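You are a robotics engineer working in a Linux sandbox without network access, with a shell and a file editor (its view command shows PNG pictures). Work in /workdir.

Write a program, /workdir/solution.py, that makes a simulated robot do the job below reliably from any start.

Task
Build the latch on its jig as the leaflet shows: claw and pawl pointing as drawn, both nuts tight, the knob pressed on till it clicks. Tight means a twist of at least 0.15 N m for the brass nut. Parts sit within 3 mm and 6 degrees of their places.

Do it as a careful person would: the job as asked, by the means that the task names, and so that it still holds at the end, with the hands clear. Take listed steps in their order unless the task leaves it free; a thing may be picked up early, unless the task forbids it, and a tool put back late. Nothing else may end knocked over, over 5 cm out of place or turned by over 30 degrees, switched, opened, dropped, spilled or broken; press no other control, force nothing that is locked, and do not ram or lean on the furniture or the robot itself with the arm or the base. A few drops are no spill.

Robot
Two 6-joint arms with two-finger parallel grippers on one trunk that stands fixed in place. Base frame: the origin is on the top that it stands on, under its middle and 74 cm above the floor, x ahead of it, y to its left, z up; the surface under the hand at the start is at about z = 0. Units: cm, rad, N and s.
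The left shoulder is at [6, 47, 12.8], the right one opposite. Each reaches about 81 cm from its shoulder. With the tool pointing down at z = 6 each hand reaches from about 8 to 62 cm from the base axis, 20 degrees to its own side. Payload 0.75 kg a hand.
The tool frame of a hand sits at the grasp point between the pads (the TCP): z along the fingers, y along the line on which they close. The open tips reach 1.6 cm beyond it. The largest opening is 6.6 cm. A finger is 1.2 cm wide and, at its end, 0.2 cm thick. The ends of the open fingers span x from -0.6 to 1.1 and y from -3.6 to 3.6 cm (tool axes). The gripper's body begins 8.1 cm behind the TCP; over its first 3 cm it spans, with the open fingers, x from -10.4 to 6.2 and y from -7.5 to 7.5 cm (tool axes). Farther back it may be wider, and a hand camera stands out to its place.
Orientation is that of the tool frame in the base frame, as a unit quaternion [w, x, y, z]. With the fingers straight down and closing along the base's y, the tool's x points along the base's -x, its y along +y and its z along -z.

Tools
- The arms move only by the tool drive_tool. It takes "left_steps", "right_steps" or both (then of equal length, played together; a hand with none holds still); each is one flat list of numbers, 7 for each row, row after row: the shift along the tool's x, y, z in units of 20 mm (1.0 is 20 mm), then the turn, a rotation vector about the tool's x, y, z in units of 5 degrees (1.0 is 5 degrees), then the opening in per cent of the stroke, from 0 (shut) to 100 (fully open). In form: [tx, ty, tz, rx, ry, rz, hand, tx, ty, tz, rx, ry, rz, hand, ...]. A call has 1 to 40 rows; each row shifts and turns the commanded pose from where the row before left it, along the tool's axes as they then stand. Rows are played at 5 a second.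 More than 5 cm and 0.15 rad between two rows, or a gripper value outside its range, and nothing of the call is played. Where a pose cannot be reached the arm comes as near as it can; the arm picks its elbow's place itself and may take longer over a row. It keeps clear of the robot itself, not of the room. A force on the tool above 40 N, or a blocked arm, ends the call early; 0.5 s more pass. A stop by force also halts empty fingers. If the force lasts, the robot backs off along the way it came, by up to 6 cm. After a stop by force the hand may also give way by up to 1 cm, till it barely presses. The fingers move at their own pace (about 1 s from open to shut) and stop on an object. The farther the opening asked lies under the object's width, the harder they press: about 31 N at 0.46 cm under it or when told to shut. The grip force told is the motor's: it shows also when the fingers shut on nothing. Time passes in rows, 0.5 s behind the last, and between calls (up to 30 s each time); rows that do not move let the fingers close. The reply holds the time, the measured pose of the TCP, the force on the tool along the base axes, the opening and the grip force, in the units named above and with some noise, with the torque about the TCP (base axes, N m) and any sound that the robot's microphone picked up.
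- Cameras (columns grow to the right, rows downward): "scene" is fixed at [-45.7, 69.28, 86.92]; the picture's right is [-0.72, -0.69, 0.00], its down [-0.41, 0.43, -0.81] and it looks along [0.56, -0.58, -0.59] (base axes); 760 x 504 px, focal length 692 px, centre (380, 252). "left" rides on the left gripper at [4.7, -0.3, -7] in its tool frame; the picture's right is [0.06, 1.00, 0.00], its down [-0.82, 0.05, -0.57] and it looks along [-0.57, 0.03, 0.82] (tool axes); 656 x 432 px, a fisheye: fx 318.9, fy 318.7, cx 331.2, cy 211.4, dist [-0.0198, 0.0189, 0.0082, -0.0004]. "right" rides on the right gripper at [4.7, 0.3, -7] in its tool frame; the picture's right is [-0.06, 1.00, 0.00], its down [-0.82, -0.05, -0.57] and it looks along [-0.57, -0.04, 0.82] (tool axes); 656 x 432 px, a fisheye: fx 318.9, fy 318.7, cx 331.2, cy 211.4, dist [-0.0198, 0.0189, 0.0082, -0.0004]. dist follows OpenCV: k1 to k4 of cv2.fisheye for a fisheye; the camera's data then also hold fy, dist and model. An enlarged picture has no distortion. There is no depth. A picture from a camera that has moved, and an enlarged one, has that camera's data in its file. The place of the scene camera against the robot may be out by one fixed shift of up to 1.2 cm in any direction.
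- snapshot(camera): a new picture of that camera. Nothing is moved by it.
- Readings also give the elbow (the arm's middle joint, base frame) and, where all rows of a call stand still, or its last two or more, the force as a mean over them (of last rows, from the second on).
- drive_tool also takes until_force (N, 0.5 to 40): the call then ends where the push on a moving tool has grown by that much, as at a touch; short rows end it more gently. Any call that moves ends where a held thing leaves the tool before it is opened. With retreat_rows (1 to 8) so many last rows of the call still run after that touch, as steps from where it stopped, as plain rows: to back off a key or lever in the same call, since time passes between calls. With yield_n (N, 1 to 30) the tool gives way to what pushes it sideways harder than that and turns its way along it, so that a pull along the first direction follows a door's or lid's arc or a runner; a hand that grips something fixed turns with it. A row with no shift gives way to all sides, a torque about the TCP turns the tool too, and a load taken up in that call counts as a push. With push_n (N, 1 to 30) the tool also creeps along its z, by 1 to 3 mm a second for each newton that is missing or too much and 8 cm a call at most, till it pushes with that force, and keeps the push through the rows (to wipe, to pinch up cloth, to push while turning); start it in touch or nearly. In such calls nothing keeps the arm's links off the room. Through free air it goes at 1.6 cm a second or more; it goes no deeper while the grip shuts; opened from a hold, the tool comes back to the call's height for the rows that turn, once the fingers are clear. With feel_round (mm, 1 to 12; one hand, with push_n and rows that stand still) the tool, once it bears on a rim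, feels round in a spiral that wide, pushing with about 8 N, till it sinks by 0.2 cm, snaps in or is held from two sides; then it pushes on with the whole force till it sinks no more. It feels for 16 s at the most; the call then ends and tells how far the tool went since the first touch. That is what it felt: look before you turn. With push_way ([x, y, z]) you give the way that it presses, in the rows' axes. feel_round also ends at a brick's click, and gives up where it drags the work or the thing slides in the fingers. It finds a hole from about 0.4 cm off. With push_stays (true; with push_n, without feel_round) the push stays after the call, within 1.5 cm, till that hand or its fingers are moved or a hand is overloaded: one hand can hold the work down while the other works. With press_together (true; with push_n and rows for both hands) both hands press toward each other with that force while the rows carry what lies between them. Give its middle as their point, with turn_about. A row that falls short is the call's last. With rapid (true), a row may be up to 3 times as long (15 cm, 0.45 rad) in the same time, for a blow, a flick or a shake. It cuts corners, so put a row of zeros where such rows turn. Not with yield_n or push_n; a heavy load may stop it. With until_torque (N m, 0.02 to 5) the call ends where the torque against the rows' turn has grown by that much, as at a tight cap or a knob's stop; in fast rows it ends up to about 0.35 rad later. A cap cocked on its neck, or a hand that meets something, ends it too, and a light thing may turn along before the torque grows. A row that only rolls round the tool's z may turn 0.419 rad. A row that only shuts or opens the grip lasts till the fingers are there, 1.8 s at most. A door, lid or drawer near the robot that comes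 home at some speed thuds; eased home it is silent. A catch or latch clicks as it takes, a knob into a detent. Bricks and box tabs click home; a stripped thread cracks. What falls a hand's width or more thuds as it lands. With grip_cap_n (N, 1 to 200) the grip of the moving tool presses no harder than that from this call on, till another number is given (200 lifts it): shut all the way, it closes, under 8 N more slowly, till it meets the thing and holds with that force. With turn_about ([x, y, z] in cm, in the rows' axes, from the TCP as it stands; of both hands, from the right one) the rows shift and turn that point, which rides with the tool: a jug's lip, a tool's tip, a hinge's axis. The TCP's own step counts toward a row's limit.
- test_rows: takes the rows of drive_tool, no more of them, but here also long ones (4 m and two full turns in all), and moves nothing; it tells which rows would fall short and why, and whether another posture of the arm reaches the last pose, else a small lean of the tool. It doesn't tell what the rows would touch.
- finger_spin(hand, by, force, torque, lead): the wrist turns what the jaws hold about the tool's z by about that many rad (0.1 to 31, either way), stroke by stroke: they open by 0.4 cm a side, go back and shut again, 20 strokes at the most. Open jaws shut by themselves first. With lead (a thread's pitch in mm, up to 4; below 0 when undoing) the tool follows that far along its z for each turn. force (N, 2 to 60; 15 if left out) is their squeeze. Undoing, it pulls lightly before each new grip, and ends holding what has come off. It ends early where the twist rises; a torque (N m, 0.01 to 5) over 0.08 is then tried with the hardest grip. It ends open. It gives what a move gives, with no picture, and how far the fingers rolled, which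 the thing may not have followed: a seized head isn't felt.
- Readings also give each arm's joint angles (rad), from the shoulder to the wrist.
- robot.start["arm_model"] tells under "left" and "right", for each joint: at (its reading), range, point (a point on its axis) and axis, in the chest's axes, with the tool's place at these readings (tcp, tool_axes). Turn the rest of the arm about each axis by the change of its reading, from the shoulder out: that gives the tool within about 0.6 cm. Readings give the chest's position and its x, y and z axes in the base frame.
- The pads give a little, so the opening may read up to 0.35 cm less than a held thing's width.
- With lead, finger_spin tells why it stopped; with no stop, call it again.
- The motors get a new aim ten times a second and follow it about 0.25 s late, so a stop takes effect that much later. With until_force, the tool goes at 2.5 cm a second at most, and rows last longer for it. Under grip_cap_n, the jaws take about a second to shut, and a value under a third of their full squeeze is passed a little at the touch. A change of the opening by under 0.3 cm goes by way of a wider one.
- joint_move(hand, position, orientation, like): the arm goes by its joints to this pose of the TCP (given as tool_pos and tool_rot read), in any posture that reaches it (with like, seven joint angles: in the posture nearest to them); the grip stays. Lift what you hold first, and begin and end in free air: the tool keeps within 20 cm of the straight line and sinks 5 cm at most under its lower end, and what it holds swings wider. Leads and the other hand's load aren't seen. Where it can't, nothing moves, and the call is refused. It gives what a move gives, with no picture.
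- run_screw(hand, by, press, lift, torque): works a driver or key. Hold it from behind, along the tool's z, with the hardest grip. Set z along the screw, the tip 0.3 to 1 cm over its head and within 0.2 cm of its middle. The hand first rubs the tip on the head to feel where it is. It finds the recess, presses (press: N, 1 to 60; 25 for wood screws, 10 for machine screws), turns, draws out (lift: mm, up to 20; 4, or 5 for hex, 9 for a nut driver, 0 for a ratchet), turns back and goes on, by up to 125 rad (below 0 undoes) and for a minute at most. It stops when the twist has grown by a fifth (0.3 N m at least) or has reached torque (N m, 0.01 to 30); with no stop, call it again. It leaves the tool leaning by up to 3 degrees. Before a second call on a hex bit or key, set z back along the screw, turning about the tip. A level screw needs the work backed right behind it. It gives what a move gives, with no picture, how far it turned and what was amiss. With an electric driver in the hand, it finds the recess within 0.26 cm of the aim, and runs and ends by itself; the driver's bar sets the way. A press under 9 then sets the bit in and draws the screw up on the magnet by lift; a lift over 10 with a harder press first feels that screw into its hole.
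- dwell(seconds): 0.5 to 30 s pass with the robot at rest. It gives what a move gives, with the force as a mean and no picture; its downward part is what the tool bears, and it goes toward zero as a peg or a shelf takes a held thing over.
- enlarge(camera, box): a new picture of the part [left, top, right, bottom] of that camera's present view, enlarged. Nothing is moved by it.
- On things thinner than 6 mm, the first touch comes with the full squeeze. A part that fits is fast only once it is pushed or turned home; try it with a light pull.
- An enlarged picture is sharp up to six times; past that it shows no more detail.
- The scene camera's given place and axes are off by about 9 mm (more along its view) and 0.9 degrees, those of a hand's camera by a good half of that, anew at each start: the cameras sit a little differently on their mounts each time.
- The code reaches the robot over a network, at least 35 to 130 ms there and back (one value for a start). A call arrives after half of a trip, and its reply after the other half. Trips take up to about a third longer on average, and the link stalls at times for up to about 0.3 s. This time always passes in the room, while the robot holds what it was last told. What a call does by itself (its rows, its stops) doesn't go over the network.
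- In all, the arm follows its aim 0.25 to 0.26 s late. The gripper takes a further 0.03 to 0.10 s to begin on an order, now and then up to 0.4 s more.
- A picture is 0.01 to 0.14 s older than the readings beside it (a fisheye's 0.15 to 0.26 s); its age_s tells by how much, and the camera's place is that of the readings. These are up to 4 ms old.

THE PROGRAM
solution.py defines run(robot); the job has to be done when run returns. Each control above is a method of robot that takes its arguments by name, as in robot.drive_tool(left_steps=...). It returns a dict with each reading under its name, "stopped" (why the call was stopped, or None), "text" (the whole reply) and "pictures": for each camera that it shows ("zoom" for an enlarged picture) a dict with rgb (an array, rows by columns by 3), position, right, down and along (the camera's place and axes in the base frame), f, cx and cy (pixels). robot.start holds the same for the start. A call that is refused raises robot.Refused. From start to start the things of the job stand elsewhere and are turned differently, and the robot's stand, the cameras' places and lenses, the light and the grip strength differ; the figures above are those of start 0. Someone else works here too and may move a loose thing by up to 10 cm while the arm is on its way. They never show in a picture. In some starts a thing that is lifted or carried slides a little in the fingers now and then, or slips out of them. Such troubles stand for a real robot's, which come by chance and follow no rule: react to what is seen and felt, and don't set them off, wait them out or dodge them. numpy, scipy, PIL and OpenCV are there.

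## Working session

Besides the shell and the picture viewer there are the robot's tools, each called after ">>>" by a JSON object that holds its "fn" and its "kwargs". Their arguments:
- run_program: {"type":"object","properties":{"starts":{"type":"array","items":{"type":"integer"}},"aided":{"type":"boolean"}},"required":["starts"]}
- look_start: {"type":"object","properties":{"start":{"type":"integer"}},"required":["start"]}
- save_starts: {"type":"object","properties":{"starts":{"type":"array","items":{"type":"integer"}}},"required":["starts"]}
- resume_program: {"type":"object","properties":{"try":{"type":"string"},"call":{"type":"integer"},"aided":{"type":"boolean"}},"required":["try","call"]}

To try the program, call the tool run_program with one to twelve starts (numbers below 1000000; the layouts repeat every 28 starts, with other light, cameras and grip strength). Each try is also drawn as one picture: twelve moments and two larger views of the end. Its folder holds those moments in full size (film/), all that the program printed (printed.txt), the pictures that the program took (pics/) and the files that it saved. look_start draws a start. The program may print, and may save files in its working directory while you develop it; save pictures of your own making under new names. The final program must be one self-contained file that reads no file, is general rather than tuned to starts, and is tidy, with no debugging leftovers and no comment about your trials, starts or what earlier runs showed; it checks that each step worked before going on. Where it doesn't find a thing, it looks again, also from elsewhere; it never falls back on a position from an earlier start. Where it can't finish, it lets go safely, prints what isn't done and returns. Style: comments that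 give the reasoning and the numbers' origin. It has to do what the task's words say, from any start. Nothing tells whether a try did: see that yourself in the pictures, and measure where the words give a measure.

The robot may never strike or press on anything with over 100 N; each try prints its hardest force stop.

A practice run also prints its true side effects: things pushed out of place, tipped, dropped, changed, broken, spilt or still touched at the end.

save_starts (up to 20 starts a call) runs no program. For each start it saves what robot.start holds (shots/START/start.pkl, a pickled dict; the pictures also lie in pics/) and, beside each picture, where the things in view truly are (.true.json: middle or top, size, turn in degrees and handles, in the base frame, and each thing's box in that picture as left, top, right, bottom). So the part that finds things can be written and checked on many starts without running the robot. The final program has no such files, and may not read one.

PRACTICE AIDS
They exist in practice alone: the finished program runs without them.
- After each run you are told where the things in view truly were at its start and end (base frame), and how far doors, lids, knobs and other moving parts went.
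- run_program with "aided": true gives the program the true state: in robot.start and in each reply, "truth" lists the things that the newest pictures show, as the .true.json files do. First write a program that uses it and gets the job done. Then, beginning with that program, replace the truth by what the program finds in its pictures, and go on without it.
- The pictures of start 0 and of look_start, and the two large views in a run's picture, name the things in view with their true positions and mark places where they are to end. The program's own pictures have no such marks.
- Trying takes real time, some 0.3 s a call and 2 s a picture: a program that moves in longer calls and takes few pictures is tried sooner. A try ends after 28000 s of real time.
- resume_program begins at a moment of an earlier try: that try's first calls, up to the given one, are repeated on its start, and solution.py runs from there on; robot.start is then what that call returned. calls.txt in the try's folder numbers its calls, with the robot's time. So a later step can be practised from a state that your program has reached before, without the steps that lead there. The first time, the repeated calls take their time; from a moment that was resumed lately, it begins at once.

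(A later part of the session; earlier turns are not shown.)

```bash
cd /workdir; ls; wc -l src/*.py dev/*.py; cat mk.sh; cat src/a_geom.py src/b_shapes.py
```

```text
__pycache__
dev
mk.sh
old
pics
runs
shots
solution.py
src
start0
view
   205 src/a_geom.py
   101 src/b_shapes.py
   276 src/c_view.py
   239 src/d_arm.py
   126 src/e_filter.py
   144 src/f_room.py
   192 src/g_find.py
    10 dev/a1.py
    18 dev/an1.py
    21 dev/an2.py
    33 dev/an3.py
    17 dev/an4.py
    19 dev/an5.py
    12 dev/an6.py
    49 dev/ba.py
    10 dev/ba1.py
    11 dev/ba2.py
    27 dev/ba3.py
    13 dev/ba4.py
    58 dev/ba5.py
    54 dev/base0.py
    66 dev/exp2.py
    41 dev/exp3.py
    29 dev/exp4.py
     7 dev/f1.py
    12 dev/f2.py
    59 dev/f3.py
    16 dev/lf.py
    49 dev/log.py
    20 dev/m1.py
    12 dev/mv.py
    16 dev/rect.py
    15 dev/sv.py
    11 dev/t1.py
    24 dev/t2.py
    31 dev/t3.py
     9 dev/u.py
    20 dev/vis.py
  2072 total
#!/bin/bash
# usage: mk.sh [extra files]; builds solution.py
cd /workdir; cat src/[a-z]_*.py "$@" > solution.py; python3 -m py_compile solution.py && wc -l solution.py
import itertools
import math
from typing import NamedTuple

import cv2
import numpy as np
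from scipy.linalg import block_diag
from scipy.spatial.distance import cdist
from scipy.spatial.transform import Rotation


# ----------------------------------------------------------------------------------------------
# Poses. Lengths are in mm, poses are 4 x 4 matrices, and angles are in degrees unless noted.
# ----------------------------------------------------------------------------------------------
UP = np.array([0.0, 0.0, 1.0])


def pose(p=(0, 0, 0), R=None):
    T = np.eye(4)
    T[:3, 3] = p
    if R is not None:
        T[:3, :3] = R
    return T


def turn(axis, degrees):
    i, j = {'x': (1, 2), 'y': (2, 0), 'z': (0, 1)}[axis]
    T = np.eye(4)
    T[i, i] = T[j, j] = math.cos(math.radians(degrees))
    T[j, i] = math.sin(math.radians(degrees))
    T[i, j] = -T[j, i]
    return T


def shift(x, y, z):
    return pose((x, y, z))


def inv(T):
    return pose(-T[:3, :3].T @ T[:3, 3], T[:3, :3].T)


def apply(T, points):
    return np.asarray(points, float) @ T[:3, :3].T + T[:3, 3]


def twist(T):
    """The shift (mm) and the rotation vector (rad) of a pose."""
    return np.r_[T[:3, 3], Rotation.from_matrix(T[:3, :3]).as_rotvec()]


def untwist(v):
    return pose(v[:3], Rotation.from_rotvec(v[3:]).as_matrix())


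def blend(A, B, mm, degrees=3.0):
    """Poses on the straight way from A (left out) to B, in steps of at most that size."""
    way = twist(inv(A) @ B)
    count = max(math.ceil(np.linalg.norm(way[:3]) / mm), math.ceil(np.degrees(np.linalg.norm(way[3:])) / degrees), 1)
    return [A @ untwist(way * (i + 1) / count) for i in range(count)]


def raised(T, mm):
    return shift(0, 0, mm) @ T


def unit(v):
    return v / (np.linalg.norm(v, axis=-1, keepdims=True) + 1e-12)


def cross(a, b):
    a, b = np.asarray(a), np.asarray(b)
    return a[..., [1, 2, 0]] * b[..., [2, 0, 1]] - a[..., [2, 0, 1]] * b[..., [1, 2, 0]]


def yaw_of(T):
    return np.degrees(np.arctan2(T[1, 0] - T[0, 1], T[0, 0] + T[1, 1]))


def tilt_of(T):
    return np.degrees(np.arccos(np.clip(T[2, 2], -1, 1)))


def wrap(angle, period=360.0):
    return (angle + period / 2) % period - period / 2


def adjoint(T):
    """Carries a small twist from the frame T into the frame that T is given in."""
    R, p = T[:3, :3], T[:3, 3]
    return np.block([[R, cross(p, R.T).T], [np.zeros((3, 3)), R]])


# ----------------------------------------------------------------------------------------------
# Shapes: stacks of rings, kept as edges (to be found in pictures) and triangles (which hide them).
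# ----------------------------------------------------------------------------------------------
class Shape:
    def __init__(self, edges, sides, weight, triangles, normals):
        self.edges = edges          # (n, 2, 3) end points
        self.sides = sides          # (n, 2, 3) normals of the two faces that meet there
        self.weight = weight        # (n, 2) trust in the edge as an outline and as a crease
        self.triangles = triangles  # (m, 3, 3)
        self.normals = normals      # (m, 3) outward; a triangle wound against it is a hole

    def __add__(self, other):
        return Shape(*(np.concatenate(pair) for pair in zip(vars(self).values(), vars(other).values())))

    def at(self, T):
        R = T[:3, :3]
        return Shape(apply(T, self.edges), self.sides @ R.T, self.weight,
                     apply(T, self.triangles), self.normals @ R.T)

    def trusted(self, factor):
        return Shape(self.edges, self.sides, self.weight * factor, self.triangles, self.normals)

    def corners(self):
        return self.edges.reshape(-1, 3)

    def middle(self):
        return (self.corners().min(0) + self.corners().max(0)) / 2

    def radius(self):
        return np.linalg.norm(self.corners() - self.middle(), axis=1).max()

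    def dots(self, spacing):
        """Points along the edges, about so far apart."""
        counts = (np.linalg.norm(self.edges[:, 1] - self.edges[:, 0], axis=1) / spacing).astype(int) + 2
        points = np.concatenate([np.linspace(a, b, n) for (a, b), n in zip(self.edges, counts)])
        return points[np.unique(np.round(points / spacing), axis=0, return_index=True)[1]]


def loft(outlines, heights, crease=0.3):
    """The solid through outlines of equally many corners, lowest first; clockwise ones make a hole."""
    ring = np.array([np.c_[o, np.full(len(o), z)] for o, z in zip(outlines, heights)], float)
    ahead = np.roll(ring, -1, axis=1)
    wall = unit(cross(ahead[1:] - ring[:-1], ring[1:] - ahead[:-1]))
    lid = np.broadcast_to(UP, (1,) + ring.shape[1:])
    faces = np.concatenate([-lid, wall, lid])

    def join(*columns):
        return np.stack(columns, axis=2).reshape(-1, len(columns), 3)

    edges = np.concatenate([join(ring, ahead), join(ring[:-1], ring[1:])])
    sides = np.concatenate([join(faces[:-1], faces[1:]), join(np.roll(wall, 1, axis=1), wall)])
    sharp = (sides[:, 0] * sides[:, 1]).sum(1) < 0.85
    ends, next_ends = ring[[0, -1]], ahead[[0, -1]]
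    triangles = np.concatenate([
        join(ring[:-1], ahead[:-1], ahead[1:]), join(ring[:-1], ahead[1:], ring[1:]),
        join(ends[:1] * UP, next_ends[:1], ends[:1]), join(ends[1:] * UP, ends[1:], next_ends[1:])])
    normals = np.concatenate([wall, wall, -lid, lid]).reshape(-1, 3)
    return Shape(edges, sides, np.c_[np.ones(len(edges)), crease * sharp], triangles, normals)


def inset(outline, by):
    along = unit(np.roll(outline, -1, axis=0) - outline)
    left = along[:, ::-1] * [-1, 1]
    before = np.roll(left, 1, axis=0)
    return outline + by * (left + before) / (1 + (left * before).sum(1, keepdims=True))


def plate(outline, z0, z1, bevel=0.0, holes=(), crease=0.3):
    shape = None
    for o in [np.array(outline, float)] + [h[::-1] for h in holes]:
        if bevel:
            part = loft([inset(o, bevel), o, o, inset(o, bevel)], [z0, z0 + bevel, z1 - bevel, z1], crease)
        else:
            part = loft([o, o], [z0, z1], crease)
        shape = part if shape is None else shape + part
    return shape


def circle(x, y, radius, corners=24, first=0.0):
    a = np.radians(first) + np.arange(corners) * 2 * np.pi / corners
    return np.c_[x + radius * np.cos(a), y + radius * np.sin(a)]


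def box(x0, x1, y0, y1):
    return np.array([(x0, y0), (x1, y0), (x1, y1), (x0, y1)], float)


def turned(profile, x=0.0, y=0.0, corners=32, bore=False, crease=0.3):
    """A solid of revolution (or a bore) from (radius, height) pairs."""
    return loft([circle(x, y, r, corners)[::-1 if bore else 1] for r, _ in profile], [z for _, z in profile], crease)


def hidden(points, shape):
    """Which points are covered by the shape; both are given in the camera's frame."""
    corners = shape.triangles.reshape(-1, 3)
    if not len(points) or corners[:, 2].min() > points[:, 2].max():
        return np.zeros(len(points), bool)
    if corners[:, 2].min() > 1:
        rays, own = points[:, :2] / points[:, 2:], corners[:, :2] / corners[:, 2:]
        if (rays.min(0) > own.max(0)).any() or (rays.max(0) < own.min(0)).any():
            return np.zeros(len(points), bool)
    a, b, c = shape.triangles.transpose(1, 0, 2)
    depth = (shape.normals * a).sum(1)
    front = depth < 0
    a, b, c, normals, depth = a[front], b[front], c[front], shape.normals[front], depth[front]
    winding = np.sign((cross(b - a, c - a) * normals).sum(1)).astype(np.float32)
    # The points are drawn 0.4 mm towards the camera, so that their own faces do not hide them.
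    p = (points - 0.4 * unit(points)).astype(np.float32)
    hit = p @ normals.T.astype(np.float32) < depth - 0.05
    for u, v in ((a, b), (b, c), (c, a)):
        hit &= p @ (cross(u, v) * winding[:, None]).T.astype(np.float32) < 0
    return hit @ winding > 0.5


# ----------------------------------------------------------------------------------------------
# The things of the job. The sizes were measured in hand-camera pictures from several sides.
# Every part is drawn as it lies in the leaflet's view from above: x to the right, y to the back.
# ----------------------------------------------------------------------------------------------
PIVOTS = np.array([(-34.05, -3.5), (34.05, 3.5)])  # the pawl's bolt and the claw's bolt
POCKET_FLOOR, JIG_TOP = 22.0, 30.4
HEAD, SHOULDER, BOLT_LENGTH = 8.0, 19.7, 37.0
SHEET, LEVER, STRAP = 2.9, 8.4, 4.0  # thickness of the bracket, of pawl and claw, of the strap
PIN, PIN_TOP = (-18.4, 28.3), 20.2
NUT_HEIGHT, KNOB_HEIGHT = 15.6, 26.0
FLANGE = shift(0, 53.6, 0) @ turn('x', 66.3)  # x along the flange, y up its outer face, z into it
REST_HEIGHT = 12.0
TIP = 14.5  # how far the fingers' ends lie beyond the TCP


def jig_shape():
    corners = ((51.2, -21.6, -90), (51.2, 42.4, 0), (-51.2, 42.4, 90), (-51.2, -21.6, 180))
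    top = np.concatenate([circle(x, y, 3.7, 12, first)[:4] for x, y, first in corners])
    base = plate(box(-74.7, 74.7, -49.2, 49.9), -0.2, 10.7, 0.9)
    base.weight[base.edges[:, :, 2].max(1) < 2] *= 0.3  # its foot is lost in its own shadow
    shape = base + plate(box(-54.9, 54.9, -25.4, 46.1), 10.7, POCKET_FLOOR).trusted(0.4)
    shape += plate(top, POCKET_FLOOR, JIG_TOP, 0, [circle(x, y, 11.8, 6) for x, y in PIVOTS], crease=0.5)
    shape += plate(box(-43.15, 37.15, -46.8, -30.7), 10.7, 10.71, crease=1.0)  # the label
    for x in (-66.15, 66.15):
        for y in (-39.65, 40.25):
            shape += turned([(5.2, 10.7), (5.2, 14.8), (4.6, 15.4)], x, y, 16).trusted(0.3)
    return shape


def bracket_shape():
    outline = [(-49.6, 52.0), (-46.8, 44.3), (-47.9, 37.4), (-52.9, 32.3), (-59.8, 30.3), (-65.9, 30.3),
               (-65.8, 24.3), (-46.9, -14.4), (-41.9, -18.5), (20.0, -51.4), (26.0, -51.6), (26.9, -48.7),
               (21.9, -40.8), (22.8, -32.6), (30.0, -27.5), (39.0, -30.3), (46.3, -40.6), (52.2, -43.5),
               (59.0, -41.4), (58.8, -33.5), (30.1, 52.2)]
    holes = [circle(*PIVOTS[0], 6.84), circle(*PIVOTS[1], 5.9), circle(-28.9, 19.5, 3.15, 16),
             circle(-18.8, 4.4, 3.15, 16), circle(50.1, -34.5, 4.1, 16)]
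    hook = [(-0.5, 1.2), (13.4, 1.2), (13.4, 11.3), (5.6, 11.3), (5.6, 16.2), (8.1, 16.2), (8.1, 20), (-0.5, 20)]
    return (plate(outline, 0, SHEET, 0.35, holes)
            + plate(box(-49.9, 29.7, 1, 18.9), 0, 2.4, 0.3).at(FLANGE).trusted(0.6)
            + plate(hook, 0, 2.3, 0.3).at(shift(42.5, 8.6, 0) @ turn('z', 107.5) @ turn('x', 102)).trusted(0.3))


def pawl_shape():
    outline = [(-25.4, 22.3), (-10.7, -1.2), (-8.3, -6.7), (-3.6, -10.0), (2.2, -10.4), (45.3, -2.1),
               (45.0, 3.7), (7.3, 11.1), (-11.2, 33.3), (-19.2, 37.2), (-26.9, 31.3)]
    return (plate(outline, 0, LEVER, 0.55, [circle(0, 0, 5.8)], crease=0.6)
            + turned([(2.95, LEVER), (2.95, PIN_TOP - 0.9), (2.05, PIN_TOP)], *PIN, corners=20, crease=0.6))


def claw_shape():
    outline = [(-20, -2), (-15, -7), (-17, -29), (-13, -43), (-8, -43), (-7, -20), (-2, -15.5), (6, -15.5),
               (11, -20), (11, -38), (15.9, -38), (18, -17), (8.1, -1.5), (7.6, 3.1), (4.9, 6.6), (0.6, 8.2),
               (-2.9, 7.5), (-5.7, 5.7), (-6.9, 4), (-21, 4)]
    return plate(outline, 0, LEVER, 0.55, [circle(0, 0, 5.8)])


def strap_shape():
    half = np.linalg.norm(PIVOTS[1])
    outline = np.r_[circle(half, 0, 9.5, 12, -90)[:7], circle(-half, 0, 9.5, 12, 90)[:7]]
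    return plate(outline, 0, STRAP, 0.55, [circle(-half, 0, 4.5), circle(half, 0, 4.5)])


def rest_shape(length):
    """Two bars and the low link between them, on which the bracket or the strap lies ready."""
    return (plate(box(-30, -20, -length / 2, length / 2), 0, REST_HEIGHT, 0.4)
            + plate(box(20, 30, -length / 2, length / 2), 0, REST_HEIGHT, 0.4)
            + plate(box(-20, 20, -5, 5), 0, 6, 0.4).trusted(0.3))


def leaflet_shape():
    """The board, leaning back from the middle of its foot. The unseen ribs make its face an obstacle."""
    ribs = [plate(box(-200, 200, y, y + 27), -1.5, -1).trusted(0) for y in range(27, 270, 54)]
    return sum(ribs, plate(box(-210, 210, 0, 297), -2, 0, crease=1.0)).at(shift(0, 0, 4) @ turn('x', 61.5))


def fingers_shape(opening, slack=0.0):
    """Both fingers in the tool's frame, each grown by slack. Only their wedges are true to size."""
    wedge = [(-26, -15.85, 16.95, 3.95, 19.0), (TIP, -1.2, 8.8, -0.15, 1.55)]  # z, x from, to, y from, to
    root = [(-62, -18, 22, 7.5, 27), (-54, -24, 29, 7, 27), (-46, -23, 30, 6, 26), (-38, -20, 21, 5.2, 23), wedge[0]]
    fingers = []
    for side, (levels, trust) in itertools.product((1, -1), ((wedge, 1), (root, 0))):
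        outlines = [box(x0 - slack, x1 + slack, *sorted(side * (opening / 2 + y) for y in (y0 - slack, y1 + slack)))
                    for _, x0, x1, y0, y1 in levels]
        fingers.append(loft(outlines, [level[0] + slack for level in levels], 0.5).trusted(trust))
    shape = sum(fingers[1:], fingers[0])
    shape.weight[shape.edges[:, :, 2].max(1) < -20] = 0
    return shape


SHAPES = {
    'leaflet': leaflet_shape(), 'bracket rest': rest_shape(60), 'strap rest': rest_shape(40),
    'jig': jig_shape(), 'bracket': bracket_shape(), 'pawl': pawl_shape(), 'claw': claw_shape(), 'strap': strap_shape(),
    'bolt': plate(circle(0, 0, 10.97, 6), 0, HEAD, 0.55, crease=0.6) + turned(
        [(5.38, HEAD), (5.38, SHOULDER - 1.35), (3.97, SHOULDER), (3.97, BOLT_LENGTH - 1.1), (2.87, BOLT_LENGTH)],
        crease=0.6),
    'nut': turned([(9.2, 0), (10.05, 0.95), (10.05, NUT_HEIGHT - 0.95), (9.2, NUT_HEIGHT)], crease=0.5) + turned(
        [(5.0, 0), (4.3, 0.7), (4.3, NUT_HEIGHT - 0.7), (5.0, NUT_HEIGHT)], bore=True, crease=0.5),
    'knob': turned([(7.2, 0), (7.8, 0.6), (7.8, 14), (9, 18.2), (9, 23), (6.85, KNOB_HEIGHT)]),
}
```

```bash
cd /workdir; cat src/c_view.py src/d_arm.py
```

```text
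# ----------------------------------------------------------------------------------------------
# Pictures, and fitting the shapes' edges to them.
# ----------------------------------------------------------------------------------------------
class Body:
    """A shape at a pose."""

    def __init__(self, shape, T):
        self.shape, self.T = shape, T


class View:
    """A pinhole picture; T is the camera's pose (x right, y down, z along the view)."""

    def __init__(self, picture):
        self.T = self.told = camera_pose(picture)
        self.rgb = np.asarray(picture['rgb'])[..., :3]
        self.size = np.array(self.rgb.shape[1::-1])
        self.f = float(picture['f'])
        self.centre = np.array([picture['cx'], picture['cy']]) - 0.5
        self.cache = {}

    def pixels(self, points):
        """Where points of the camera's frame appear."""
        return self.f * points[..., :2] / np.maximum(points[..., 2:], 1e-3) + self.centre

    def project(self, points):
        return self.pixels(apply(inv(self.T), points))

    def on_level(self, pixels, height=0.0):
        """Where the rays through these pixels meet the level of that height."""
        rays = np.insert((pixels - self.centre) / self.f, 2, 1.0, axis=-1) @ self.T[:3, :3].T
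        return self.T[:3, 3] + rays * (height - self.T[2, 3]) / np.minimum(rays[..., 2:], -1e-3)

    def scale(self, point):
        """Pixels per mm at that point."""
        return self.f / max(apply(inv(self.T), point)[2], 10.0)

    def inside(self, pixels, margin=3):
        return ((pixels > margin) & (pixels < self.size - 1 - margin)).all(-1)

    def sample(self, pixels, blur):
        if blur not in self.cache:
            self.cache[blur] = cv2.GaussianBlur(self.rgb.astype(np.float32), (0, 0), blur)
        grid = pixels.reshape(len(pixels), -1, 2).astype(np.float32)
        colours = cv2.remap(self.cache[blur], grid, None, cv2.INTER_LINEAR, borderMode=cv2.BORDER_REPLICATE)
        return colours.reshape(pixels.shape[:-1] + (3,))

    def edge_maps(self, cell):
        """For each of 8 directions, how clear an edge each cell of the picture holds (0 to 1)."""
        if 'edges' not in self.cache:
            image = cv2.GaussianBlur(self.rgb.astype(np.float32), (0, 0), 0.9)
            fine = image - cv2.GaussianBlur(image, (0, 0), 3.0)
            gx, gy = cv2.Sobel(fine, -1, 1, 0) / 8, cv2.Sobel(fine, -1, 0, 1) / 8
            xx, yy, xy = (cv2.blur((a * b).sum(2), (3, 3)) for a, b in ((gx, gx), (gy, gy), (gx, gy)))
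            power = np.hypot(xx - yy, 2 * xy)
            strength, angle = power / (power + (1 + 0.015 * image.mean(2)) ** 2), np.arctan2(2 * xy, xx - yy)
            self.cache['edges'] = [strength * np.clip(2 * np.cos(angle - k * math.pi / 4) - 1, 0, 1) for k in range(8)]
        if ('edges', cell) not in self.cache:
            pooled = [cv2.dilate(m, np.ones((cell, cell), np.uint8))[cell // 2::cell, cell // 2::cell]
                      for m in self.cache['edges']]
            maps = np.array([cv2.GaussianBlur(m, (0, 0), 0.7) for m in pooled])
            self.cache['edges', cell] = maps - 0.5 * maps.mean(0)  # clutter has edges in all directions
        return self.cache['edges', cell]

    def colours(self):
        """Masks of the four colours of the job's things, told from the table's by ratios, which shadows keep."""
        if 'colours' not in self.cache:
            red, green, blue = np.log(cv2.GaussianBlur(self.rgb.astype(np.float32), (0, 0), 1.0) + 10).transpose(2, 0, 1)
            warm, yellow = red - blue, green - (red + blue) / 2
            # The table is the warmest of the large, bright faces. Against it, steel and black paint read
            # about -0.22, the strap -1.1, brass +0.65 and the knob +0.9 with a yellow of -0.5.
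            plain = (green > np.percentile(green, 75) - 0.5) & (np.abs(warm - 0.25) < 0.3)
            warm -= np.percentile(warm[plain], 80) if plain.any() else 0.3
            self.cache['colours'] = {'grey': (warm < -0.125) & (warm > -0.6), 'blue': warm < -0.6,
                                     'brass': (warm > 0.25) & (yellow > -0.1), 'red': (warm > 0.25) & (yellow < -0.2)}
        return self.cache['colours']

    def silhouette(self, body):
        """The pixels that a body covers."""
        shape, mask = body.shape.at(inv(self.T) @ body.T), np.zeros(self.size[::-1], bool)
        corners = self.pixels(shape.corners())
        low, high = (np.clip(v, 0, self.size).astype(int) for v in (corners.min(0), corners.max(0) + 2))
        if (high > low).all():
            step = int(max(high - low) / 130) + 1
            grid = np.mgrid[low[0]:high[0]:step, low[1]:high[1]:step].T + (step - 1) / 2
            far = 5000 * np.insert((grid - self.centre) / self.f, 2, 1.0, axis=2)
            covered = hidden(far.reshape(-1, 3), shape).reshape(grid.shape[:2]).repeat(step, 0).repeat(step, 1)
            mask[low[1]:high[1], low[0]:high[0]] = covered[:high[1] - low[1], :high[0] - low[0]]
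        return mask


def grown(mask, pixels):
    return cv2.distanceTransform((~mask).astype(np.uint8), cv2.DIST_L2, 3) <= pixels


def camera_pose(picture):
    axes = np.array([picture['right'], picture['down'], picture['along']], float).T
    return pose(np.array(picture['position']) * 10, Rotation.from_matrix(axes).as_matrix())


class Trace:
    """Points along the edges of a body that a view should show, where other bodies do not cover them."""

    def __init__(self, view, body, others=(), most=600):
        self.view, self.body = view, body
        shape = body.shape.at(inv(view.T) @ body.T)
        facing = (shape.sides * shape.edges[:, :1]).sum(2) < 0
        weight = np.where(facing[:, 0] != facing[:, 1], shape.weight[:, 0], shape.weight[:, 1] * facing[:, 0])
        ends = view.pixels(shape.edges)
        length = np.linalg.norm(ends[:, 1] - ends[:, 0], axis=1)
        length = np.minimum(length, 3000) * (weight > 0) * (shape.edges[:, :, 2].min(1) > 10)
        total = np.cumsum(length)
        spacing = max(np.clip(total[-1] / 150, 2, 5), total[-1] / (3 * most))
        marks = np.arange(spacing / 2, total[-1], spacing)
        index = np.searchsorted(total, marks)
        part = (1 - (total[index] - marks) / length[index])[:, None]
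        points = shape.edges[index, 0] * (1 - part) + shape.edges[index, 1] * part
        keep = np.flatnonzero(~hidden(points, shape))
        possible = weight[index[keep]].sum()
        keep = keep[view.inside(view.pixels(points[keep]))]
        for other in others:
            if other is not body and len(keep):
                keep = keep[~hidden(points[keep], other.shape.at(inv(view.T) @ other.T))]
        self.shown = weight[index[keep]].sum() / max(possible, 1e-9)
        keep = keep[::len(keep) // most + 1]
        self.weight = weight[index[keep]]
        a, b = body.shape.edges[index[keep]].transpose(1, 0, 2)
        self.points, self.along = a + part[keep] * (b - a), unit(b - a)
        self.scale = view.scale(apply(body.T, body.shape.middle()))

    def place(self):
        """The points' pixels and the edges' normals there, at the body's present pose."""
        T = inv(self.view.T) @ self.body.T
        at = self.view.pixels(apply(T, self.points))
        along = unit(self.view.pixels(apply(T, self.points + 0.1 * self.along)) - at)
        return at, along[:, ::-1] * [-1, 1]

    def slide(self, reach):
        """The shift in the picture (pixels) that lays the edges best onto it, and its merit."""
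        if not len(self.points):
            return np.zeros(2), 0.0
        at, normal = self.place()
        cell = int(np.clip(round(reach / 14), 2, 6))
        n = int(reach / cell) + 1
        if ('padded', cell, n) not in self.view.cache:
            self.view.cache['padded', cell, n] = np.pad(self.view.edge_maps(cell), ((0, 0), (n, n + 1), (n, n + 1)))
        windows = np.lib.stride_tricks.sliding_window_view(
            self.view.cache['padded', cell, n], (2 * n + 1, 2 * n + 1), axis=(1, 2))
        bins = np.round(np.arctan2(normal[:, 1], normal[:, 0]) * 8 / np.pi).astype(int) % 8
        x, y = ((at + 0.5) // cell).astype(int).T
        merit = np.tensordot(self.weight.astype(np.float32), windows[bins, y, x], 1) / (self.weight.sum() + 5)
        away = np.arange(-n, n + 1) / n
        merit *= 1 - 0.1 * (away[:, None] ** 2 + away[None] ** 2)
        row, column = np.unravel_index(merit.argmax(), merit.shape)
        return np.array([column - n, row - n], float) * cell, float(merit.max())

    def search(self, reach):
        """Find, for each point, the likeliest step in colour across the edge within reach (pixels)."""
        at, self.normal = self.place()
        step = max(0.5, reach / 12)
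        offsets = np.arange(-14, 15) * step
        along = self.normal[:, ::-1] * [-1, 1]
        grid = (at[:, None, None] + offsets[None, :, None, None] * self.normal[:, None, None]
                + np.array([-2.0, 0, 2.0])[None, None, :, None] * along[:, None, None])
        colour = self.view.sample(grid, 0.7 if step < 1 else 1.2).mean(2)
        slope = (colour[:, 2:] - colour[:, :-2]) / 2
        # A shadow's soft rim is a wide slope and an edge a narrow one: take the wide part away.
        wide = cv2.blur(slope, (9, 1), borderType=cv2.BORDER_REPLICATE)
        sharp = np.maximum(((slope - wide) * unit(slope)).sum(2), 0) / min(step, 1)
        strength = sharp / (sharp + 2 + 0.03 * colour[:, 1:-1].mean(2))
        peak = (sharp[:, 1:-1] >= sharp[:, :-2]) & (sharp[:, 1:-1] > sharp[:, 2:])
        merit = peak * strength[:, 1:-1] * np.exp(-(offsets[2:-2] / reach) ** 2)
        best = merit.argmax(1) + 1
        rows = np.arange(len(best))
        before, here, after = (sharp[rows, best + k] for k in (-1, 0, 1))
        fine = np.clip(0.5 * (before - after) / np.minimum(before - 2 * here + after, -1e-6), -0.5, 0.5)
        self.found = at + (offsets[best + 1] + fine * step)[:, None] * self.normal
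        self.strength = strength[rows, best] * (merit.max(1) > 0)

    def misses(self):
        return ((self.view.project(apply(self.body.T, self.points)) - self.found) * self.normal).sum(1)

    def pull(self, reach):
        """Normal equations (H, g) for a small twist of the body that would remove the misses."""
        misses = self.misses()
        slopes = np.einsum('ni,nij->nj', self.normal, pixel_slopes(self.view, self.body.T, self.points))
        # An edge is good to half a pixel and 0.12 mm of shape; its points share these errors,
        # so a whole body counts for no more than 25 independent ones.
        error = max(math.hypot(0.5, 0.12 * self.scale), 0.25 * reach)
        weight = self.weight * np.clip(2.5 * self.strength, 0, 1) / (1 + (misses / (1.6 * error)) ** 2) ** 2
        weight *= min(0.3, 25 / self.weight.sum()) / error ** 2
        return slopes.T @ (slopes * weight[:, None]), slopes.T @ (misses * weight)

    def support(self):
        """The share of the points that have a clear edge right under them."""
        if not len(self.points):
            return 0.0
        good = np.clip(2.5 * self.strength, 0, 1) * (np.abs(self.misses()) < max(1.1, 0.3 * self.scale))
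        return float((good * self.weight).sum() / (self.weight.sum() + 2))


def pixel_slopes(view, T, points):
    """How the pixels of a body's points move with a small twist of the body, as (n, 2, 6)."""
    to_camera = inv(view.T) @ T
    p = apply(to_camera, points)
    R = to_camera[:3, :3]
    shifts = view.f / p[:, 2, None, None] * (R[:2] - (p[:, :2] / p[:, 2:])[:, :, None] * R[2])
    return np.concatenate([shifts, cross(points[:, None], shifts)], axis=2)


def likeliest(view, shape, poses, covariance, reach, others=()):
    """Slide each of the poses over the picture; returns them as moved, the best first, with their merits."""
    tried = []
    for T in poses:
        trace = Trace(view, Body(shape, T), others, most=200)
        pixels, merit = trace.slide(reach)
        G = pixel_slopes(view, T, shape.middle()[None])[0][:, :3]
        C = covariance[:3, :3]
        tried.append((merit, T @ shift(*C @ G.T @ np.linalg.solve(G @ C @ G.T + np.eye(2), pixels))))
    return sorted(tried, key=lambda pair: -pair[0])


def fit(view, body, expected, covariance, others, reach):
    """Pull the body's edges onto the picture, searching less far in each round; returns its trace.

    The body was expected at that pose, with that covariance.
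    """
    prior = np.linalg.inv(covariance)
    for i, r in enumerate([r for r in (17, 12, 9, 6, 4, 3, 2.5, 2.5) if r <= reach]):
        if i % 3 == 0:
            trace = Trace(view, body, others)
        if not len(trace.points):
            break
        trace.search(r)
        for _ in range(3):
            H, g = trace.pull(r)
            body.T = body.T @ untwist(np.linalg.solve(H + prior, -g - prior @ twist(inv(expected) @ body.T)))
    return trace


def locate(view, shape, expected, covariance, others=()):
    """Fit a shape that is expected at about this pose. If that is vague, start from several guesses."""
    points = np.vstack([shape.middle(), shape.corners()[::len(shape.corners()) // 30 + 1]])
    G = pixel_slopes(view, expected, points)
    place, form = (math.sqrt(np.einsum('nij,jk,nik->n', g, covariance, g).max()) for g in (G[:1], G - G[0]))
    if place + form < 3.5:
        return fit(view, Body(shape, expected), expected, covariance, others, max(4, 2.6 * (place + form)))
    # Sliding covers the place in the picture; the guesses cover what is left, in steps of a few pixels.
    gain = covariance @ G[0].T @ np.linalg.inv(G[0] @ covariance @ G[0].T + np.eye(2))
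    draws = np.random.default_rng(0).standard_normal((int(min(form ** 1.5, 60)), 6))
    draws = 1.2 * draws @ np.linalg.cholesky(covariance).T @ (np.eye(6) - gain @ G[0]).T
    guesses = [expected] + [expected @ untwist(draw) for draw in draws]
    slid = likeliest(view, shape, guesses, covariance, min(3 * place + 4, 200), others)
    starts = zip([T for _, T in slid[:2] + slid], (6, 6, 12, 12, 17, 17)[:2 + int(form)])
    traces = [fit(view, Body(shape, T), expected, covariance, others, reach) for T, reach in starts]

    def merit(trace):
        return trace.support() - 0.004 * surprise(expected, trace.body.T, covariance)

    best = max(traces, key=merit)
    return max(best, fit(view, Body(shape, best.body.T), expected, covariance, others, 12), key=merit)


def surprise(expected, found, covariance):
    """The squared distance of two poses, in standard deviations."""
    away = twist(inv(expected) @ found)
    return away @ np.linalg.solve(covariance, away)


def spread(T, about, mm, degrees, axes=None):
    """The covariance of a pose's twist, for errors of a point of the body along the base's or other axes."""
    sigma = np.r_[np.broadcast_to(mm, 3), np.radians(np.broadcast_to(degrees, 3))]
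    carry = adjoint(inv(T) @ pose(apply(T, about), axes))
    return carry @ np.diag(sigma ** 2) @ carry.T


# ----------------------------------------------------------------------------------------------
# The arms. Joint angles are in rad and always as read; poses of the tool are true ones.
# ----------------------------------------------------------------------------------------------
JOINTS = [0, 1, 3, 4, 5, 6]  # the third of the seven listed joints does not exist on these arms
DOWN = pose(R=np.diag([-1.0, 1.0, -1.0]))  # fingers straight down, closing along the base's y
STROKE = 66.0
# Usable ranges: inside the true ones, and away from the stretched elbow and the straight wrist.
LOWEST, HIGHEST = np.array([-2.2, -1.3, 0.5, -2.0, 0.35, -2.95]), np.array([2.2, 1.2, 3.0, 2.0, 2.1, 2.95])
# Measured from aims and readings of each joint: where it rests against its aim and how much farther
# friction holds it back (in rad, and in rad per N m of weight), and its stiffness (N mm per rad).
SAG = np.array([(0, -6, 6, 0, 1, 0), (0, 3.6, 0, 7.5, 2, 0)]) / 1000
FRICTION = np.array([(2.7, 3, 5, 3, 3, 3), (0, 1.3, 0, 0, 0, 0)]) / 1000
STIFFNESS = np.array([100, 120, 100, 25, 25, 25]) * 1000
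# The hand as balls in the tool's frame (x, y, z, radius): rail, motor, wrist and the two cameras.
HAND = np.array([(0, 50, -96, 34), (0, -50, -96, 34), (0, 0, -100, 40), (0, 0, -150, 45), (0, 0, -200, 45),
                 (47, 0, -80, 17), (-45, 0, -135, 25), (-77, 0, -112, 36)], float)


class Trouble(Exception):
    """Something did not go as planned; the step may be tried again."""


class Stopped(Trouble):
    """The robot ended a move early."""


class Arm:
    """One arm: its joints, how far their readings are off, and where it has been told to be."""

    def __init__(self, robot, side):
        self.robot, self.side = robot, side
        model = robot.start['arm_model'][side]
        at, axes = np.array(model['at'])[JOINTS], np.array(model['axis'])[JOINTS]
        points = np.vstack([np.array(model['point'])[JOINTS], model['tcp']]) * 10
        self.shoulder = points[1] + np.array(robot.start['chest position']) * 10
        upper, fore, tool = np.diff(points[[1, 2, 4, 6]], axis=0)
        self.upper, self.fore, self.tool = np.linalg.norm([upper, fore, tool], axis=1)
        self.bend = math.atan2(upper @ cross(axes[1], UP), upper[2]) - at[1]  # the upper arm's lean at zero
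        self.sign = np.sign([axes[0][2], 1, 1, axes[3] @ fore, 1, axes[5] @ tool])
        # Offsets of the six joints, their give under weight, and the twist of the camera on its mount.
        self.errors = np.zeros(18)
        self.load = None
        self.read(robot.start)
        self.camera_mount = inv(self.told) @ camera_pose(robot.start['pictures'][side])
        self.lag, self.grip = np.zeros(6), 100.0
        self.forget_aim()

    # --- Geometry

    def frames(self, q):
        """The frames of the six joints, each with z along its link, and that of the tool."""
        a = np.degrees(q * self.sign)
        waist = shift(*self.shoulder) @ turn('z', a[0])
        upper = waist @ turn('y', a[1] + math.degrees(self.bend))
        fore = upper @ shift(0, 0, self.upper) @ turn('y', a[2] - math.degrees(self.bend))
        rolled = fore @ shift(0, 0, self.fore) @ turn('z', a[3])
        wrist = rolled @ turn('y', a[4])
        hand = wrist @ turn('z', a[5])
        return waist, upper, fore, rolled, wrist, hand, hand @ shift(0, 0, self.tool)

    def screws(self, q):
        """The twist, in the base frame, of a unit turn of each joint, as columns."""
        frames = self.frames(q)
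        axes = np.array([T[:3, k] for T, k in zip(frames, (2, 1, 1, 2, 1, 2))]) * self.sign[:, None]
        return np.c_[cross([T[:3, 3] for T in frames[:6]], axes), axes].T

    def torques(self, q, point, force):
        """The joints' torques (N mm) of a force at a point of the hand."""
        return self.screws(q).T @ np.r_[force, cross(point, force)]

    def weight_torques(self, q):
        """Roughly what the arm's own weight, some 15 N at the hand, asks of each joint (N m)."""
        return self.torques(q, apply(self.frames(q)[6], (0, 0, -130)), -15 * UP) / 1000

    def offsets(self, q):
        return self.errors[:6] + self.errors[6:12] * self.weight_torques(q)

    def pose_at(self, q):
        return self.frames(q + self.offsets(q))[6]

    def elbow_angles(self, out, up):
        """Shoulder and elbow for a wrist that far out from the shoulder and above it, or None."""
        cosine = (out ** 2 + up ** 2 - self.upper ** 2 - self.fore ** 2) / (2 * self.upper * self.fore)
        if abs(cosine) > 1:
            return None
        fold = math.acos(cosine)
        lean = math.atan2(out, up) - math.atan2(self.fore * math.sin(fold), self.upper + self.fore * cosine)
        return lean - self.bend, fold + self.bend

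    def inverse(self, T):
        """The joint angles of the plain chain for a pose, elbow up, or None."""
        x, y, z = T[:3, 3] - self.tool * T[:3, 2] - self.shoulder
        waist, angles = math.atan2(y, x), self.elbow_angles(math.hypot(x, y), z)
        if angles is None:
            return None
        R = (turn('z', math.degrees(waist)) @ turn('y', math.degrees(sum(angles)))).T @ T
        wrist = math.atan2(R[1, 2], R[0, 2]), math.acos(np.clip(R[2, 2], -1, 1)), math.atan2(R[2, 1], -R[2, 0])
        return np.r_[waist, angles, wrist] * self.sign

    def joints_for(self, T, slack=0.0):
        """The readings at which the tool truly is at T, or None if they are not usable."""
        q = self.inverse(T)
        if q is None:
            return None
        q = q - self.offsets(q)
        return q if (q > LOWEST - slack).all() and (q < HIGHEST + slack).all() else None

    def between(self, start, end, mm=30.0, rad=0.12):
        """Postures from start (left out) to end; the wrist's radius and height change evenly, so it never dips."""
        def polar(q):
            x, y, z = self.frames(q)[4][:3, 3] - self.shoulder
            return np.array([q[0], math.hypot(x, y), z, q[3], q[1] + q[2] + q[4], q[5]])

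        a, b = polar(start), polar(end)
        change = np.abs(b - a)
        angles = change[3] + change[4]
        travel = math.hypot(change[0] * max(a[1], b[1]), change[1], change[2]) + self.tool * angles
        count = max(math.ceil(travel / mm), math.ceil((change[0] + angles + change[5]) / rad), 1)
        path = []
        for waist, out, up, roll, pitch, spin in np.linspace(a, b, count + 1)[1:]:
            lean, fold = self.elbow_angles(out, up)
            path.append(np.array([waist, lean, fold, roll, pitch - lean - fold, spin]))
        return path

    def tucked(self, waist, spin=0.0):
        """A posture with the hand drawn in and pointing down, some 18 cm over the table."""
        lean, fold = self.elbow_angles(260, 265)
        return np.array([waist, lean, fold, 0, math.pi - lean - fold - 0.15, spin])

    def line(self, T, mm, start=None):
        """Postures along the straight way to a pose."""
        start = self.pose_at(self.wanted) if start is None else start
        path = [self.joints_for(step, slack=0.09) for step in blend(start, T, mm)]
        if any(q is None for q in path):
            raise Trouble(f'the {self.side} hand cannot reach along its way')
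        return path

    def balls(self, q, opening):
        """Links, hand and the roots of the fingers as balls in the base frame; the links come first."""
        frames = self.frames(q + self.errors[:6])
        links = [np.r_[apply(frames[k], (0, 0, z)), r] for k, r in ((1, 45), (2, 38)) for z in (70, 140, 210, 280)]
        hand = np.vstack([HAND] + [(3, side * (opening / 2 + 15), -52, 30) for side in (1, -1)])
        return np.vstack([links, np.c_[apply(frames[6], hand[:, :3]), hand[:, 3]]]), frames[6]

    def foot(self):
        """The arm's foot as balls, from its plate up to the shoulder."""
        x, y, z = self.shoulder
        return np.vstack([np.c_[circle(x, y, 92, 16), np.zeros(16), np.full(16, 16)], (x, y, 40, 75), (x, y, z, 60)])

    # --- Readings

    def read(self, reply):
        w, x, y, z = reply[self.side + '_tool_rot']
        self.told = pose(np.array(reply[self.side + '_tool_pos']) * 10, Rotation.from_quat([x, y, z, w]).as_matrix())
        # The pose is told more finely than the angles, so these are worked out from it.
        listed, q = np.array(reply[self.side + '_joint angles'])[JOINTS], self.inverse(self.told)
        self.q = q if q is not None and np.abs(q - listed).max() < 0.03 else listed
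        self.opening = reply[self.side + '_opening'] * 10
        self.force = np.array(reply[self.side + '_wrist_force'])

    @property
    def T(self):
        return self.pose_at(self.q)

    def camera(self, told):
        """The true pose of the camera, from the one that a picture tells."""
        return self.T @ inv(self.frames(self.q)[6]) @ told @ untwist(self.errors[12:])

    def slopes(self):
        """The tool's twist in the base frame for a unit change of each joint's offset and give."""
        screws = self.screws(self.q + self.offsets(self.q))
        return np.c_[screws, screws * self.weight_torques(self.q)]

    def nudge(self, change):
        self.errors += change

    # --- Moves

    def call(self, control, **arguments):
        """Run one of the robot's controls. After a stop, the aim that the motors hold is no longer known."""
        reply = getattr(self.robot, control)(**arguments)
        self.read(reply)
        if reply['stopped']:
            self.forget_aim()
        return reply

    def forget_aim(self):
        self.wanted, self.heading, self.aim_known = self.q, np.zeros(6), False
        self.aim = self.aim_for(self.q)

    def aim_for(self, q, push=0.0):
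        """The aim that leads each joint by its sag and, in the way that it turns, by its friction.

        A push (N, downwards) is asked of the joints by their stiffness: an aim that just lay lower
        would also swing the soft wrist, and shove the work sideways.
        """
        weight = self.weight_torques(q)
        lead = self.heading * (FRICTION[0] + FRICTION[1] * np.abs(weight)) - SAG[0] - SAG[1] * weight - self.lag
        return q + lead + self.torques(q, self.frames(q)[6][:3, 3], -push * UP) / STIFFNESS

    def restate_aim(self):
        """Rows are steps from the last aim; a joint move on the spot says outright where that is."""
        aim = self.aim
        T = self.frames(aim)[6]
        x, y, z, w = Rotation.from_matrix(T[:3, :3]).as_quat().tolist()
        reply = self.call('joint_move', hand=self.side, position=(T[:3, 3] / 10).tolist(), orientation=[w, x, y, z],
                          like=np.insert(aim, 2, 0).tolist())
        self.aim_known = not reply['stopped']

    def follow(self, path, push=0.0, rest=0):
        """Lead the joints through these postures, one a row, then stand for `rest` rows."""
        rows = []
        for q in list(path) + [None] * rest:
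            aim = self.aim
            if q is not None:
                self.heading = np.clip(self.heading + 2 * (q - self.wanted) / FRICTION[0], -1, 1)
                self.wanted, aim = q, self.aim_for(q, push)
            step = twist(inv(self.frames(self.aim)[6]) @ self.frames(aim)[6])
            pieces = max(1, math.ceil(np.linalg.norm(step[:3]) / 48), math.ceil(np.linalg.norm(step[3:]) / 0.145))
            stops = [self.frames(a)[6] for a in np.linspace(self.aim, aim, pieces + 1)]
            for before, after in itertools.pairwise(stops):
                step = twist(inv(before) @ after)
                rows.append([*step[:3] / 20, *np.degrees(step[3:]) / 5, self.grip])
            self.aim = aim
        for first in range(0, len(rows), 40):
            reply = self.call('drive_tool', **{self.side + '_steps': np.ravel(rows[first:first + 40]).tolist()})
            if reply['stopped']:
                raise Stopped(reply['stopped'])
        return reply

    def learn_lag(self, gain):
        """In free air, what is left between the readings and the wanted posture is more lag."""
        self.lag = np.clip(self.lag + gain * (self.q - self.wanted), -0.05, 0.05)

    def set_opening(self, mm):
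        self.grip = float(np.clip(100 * mm / STROKE, 0, 100))
        return self.follow([], rest=3)
```

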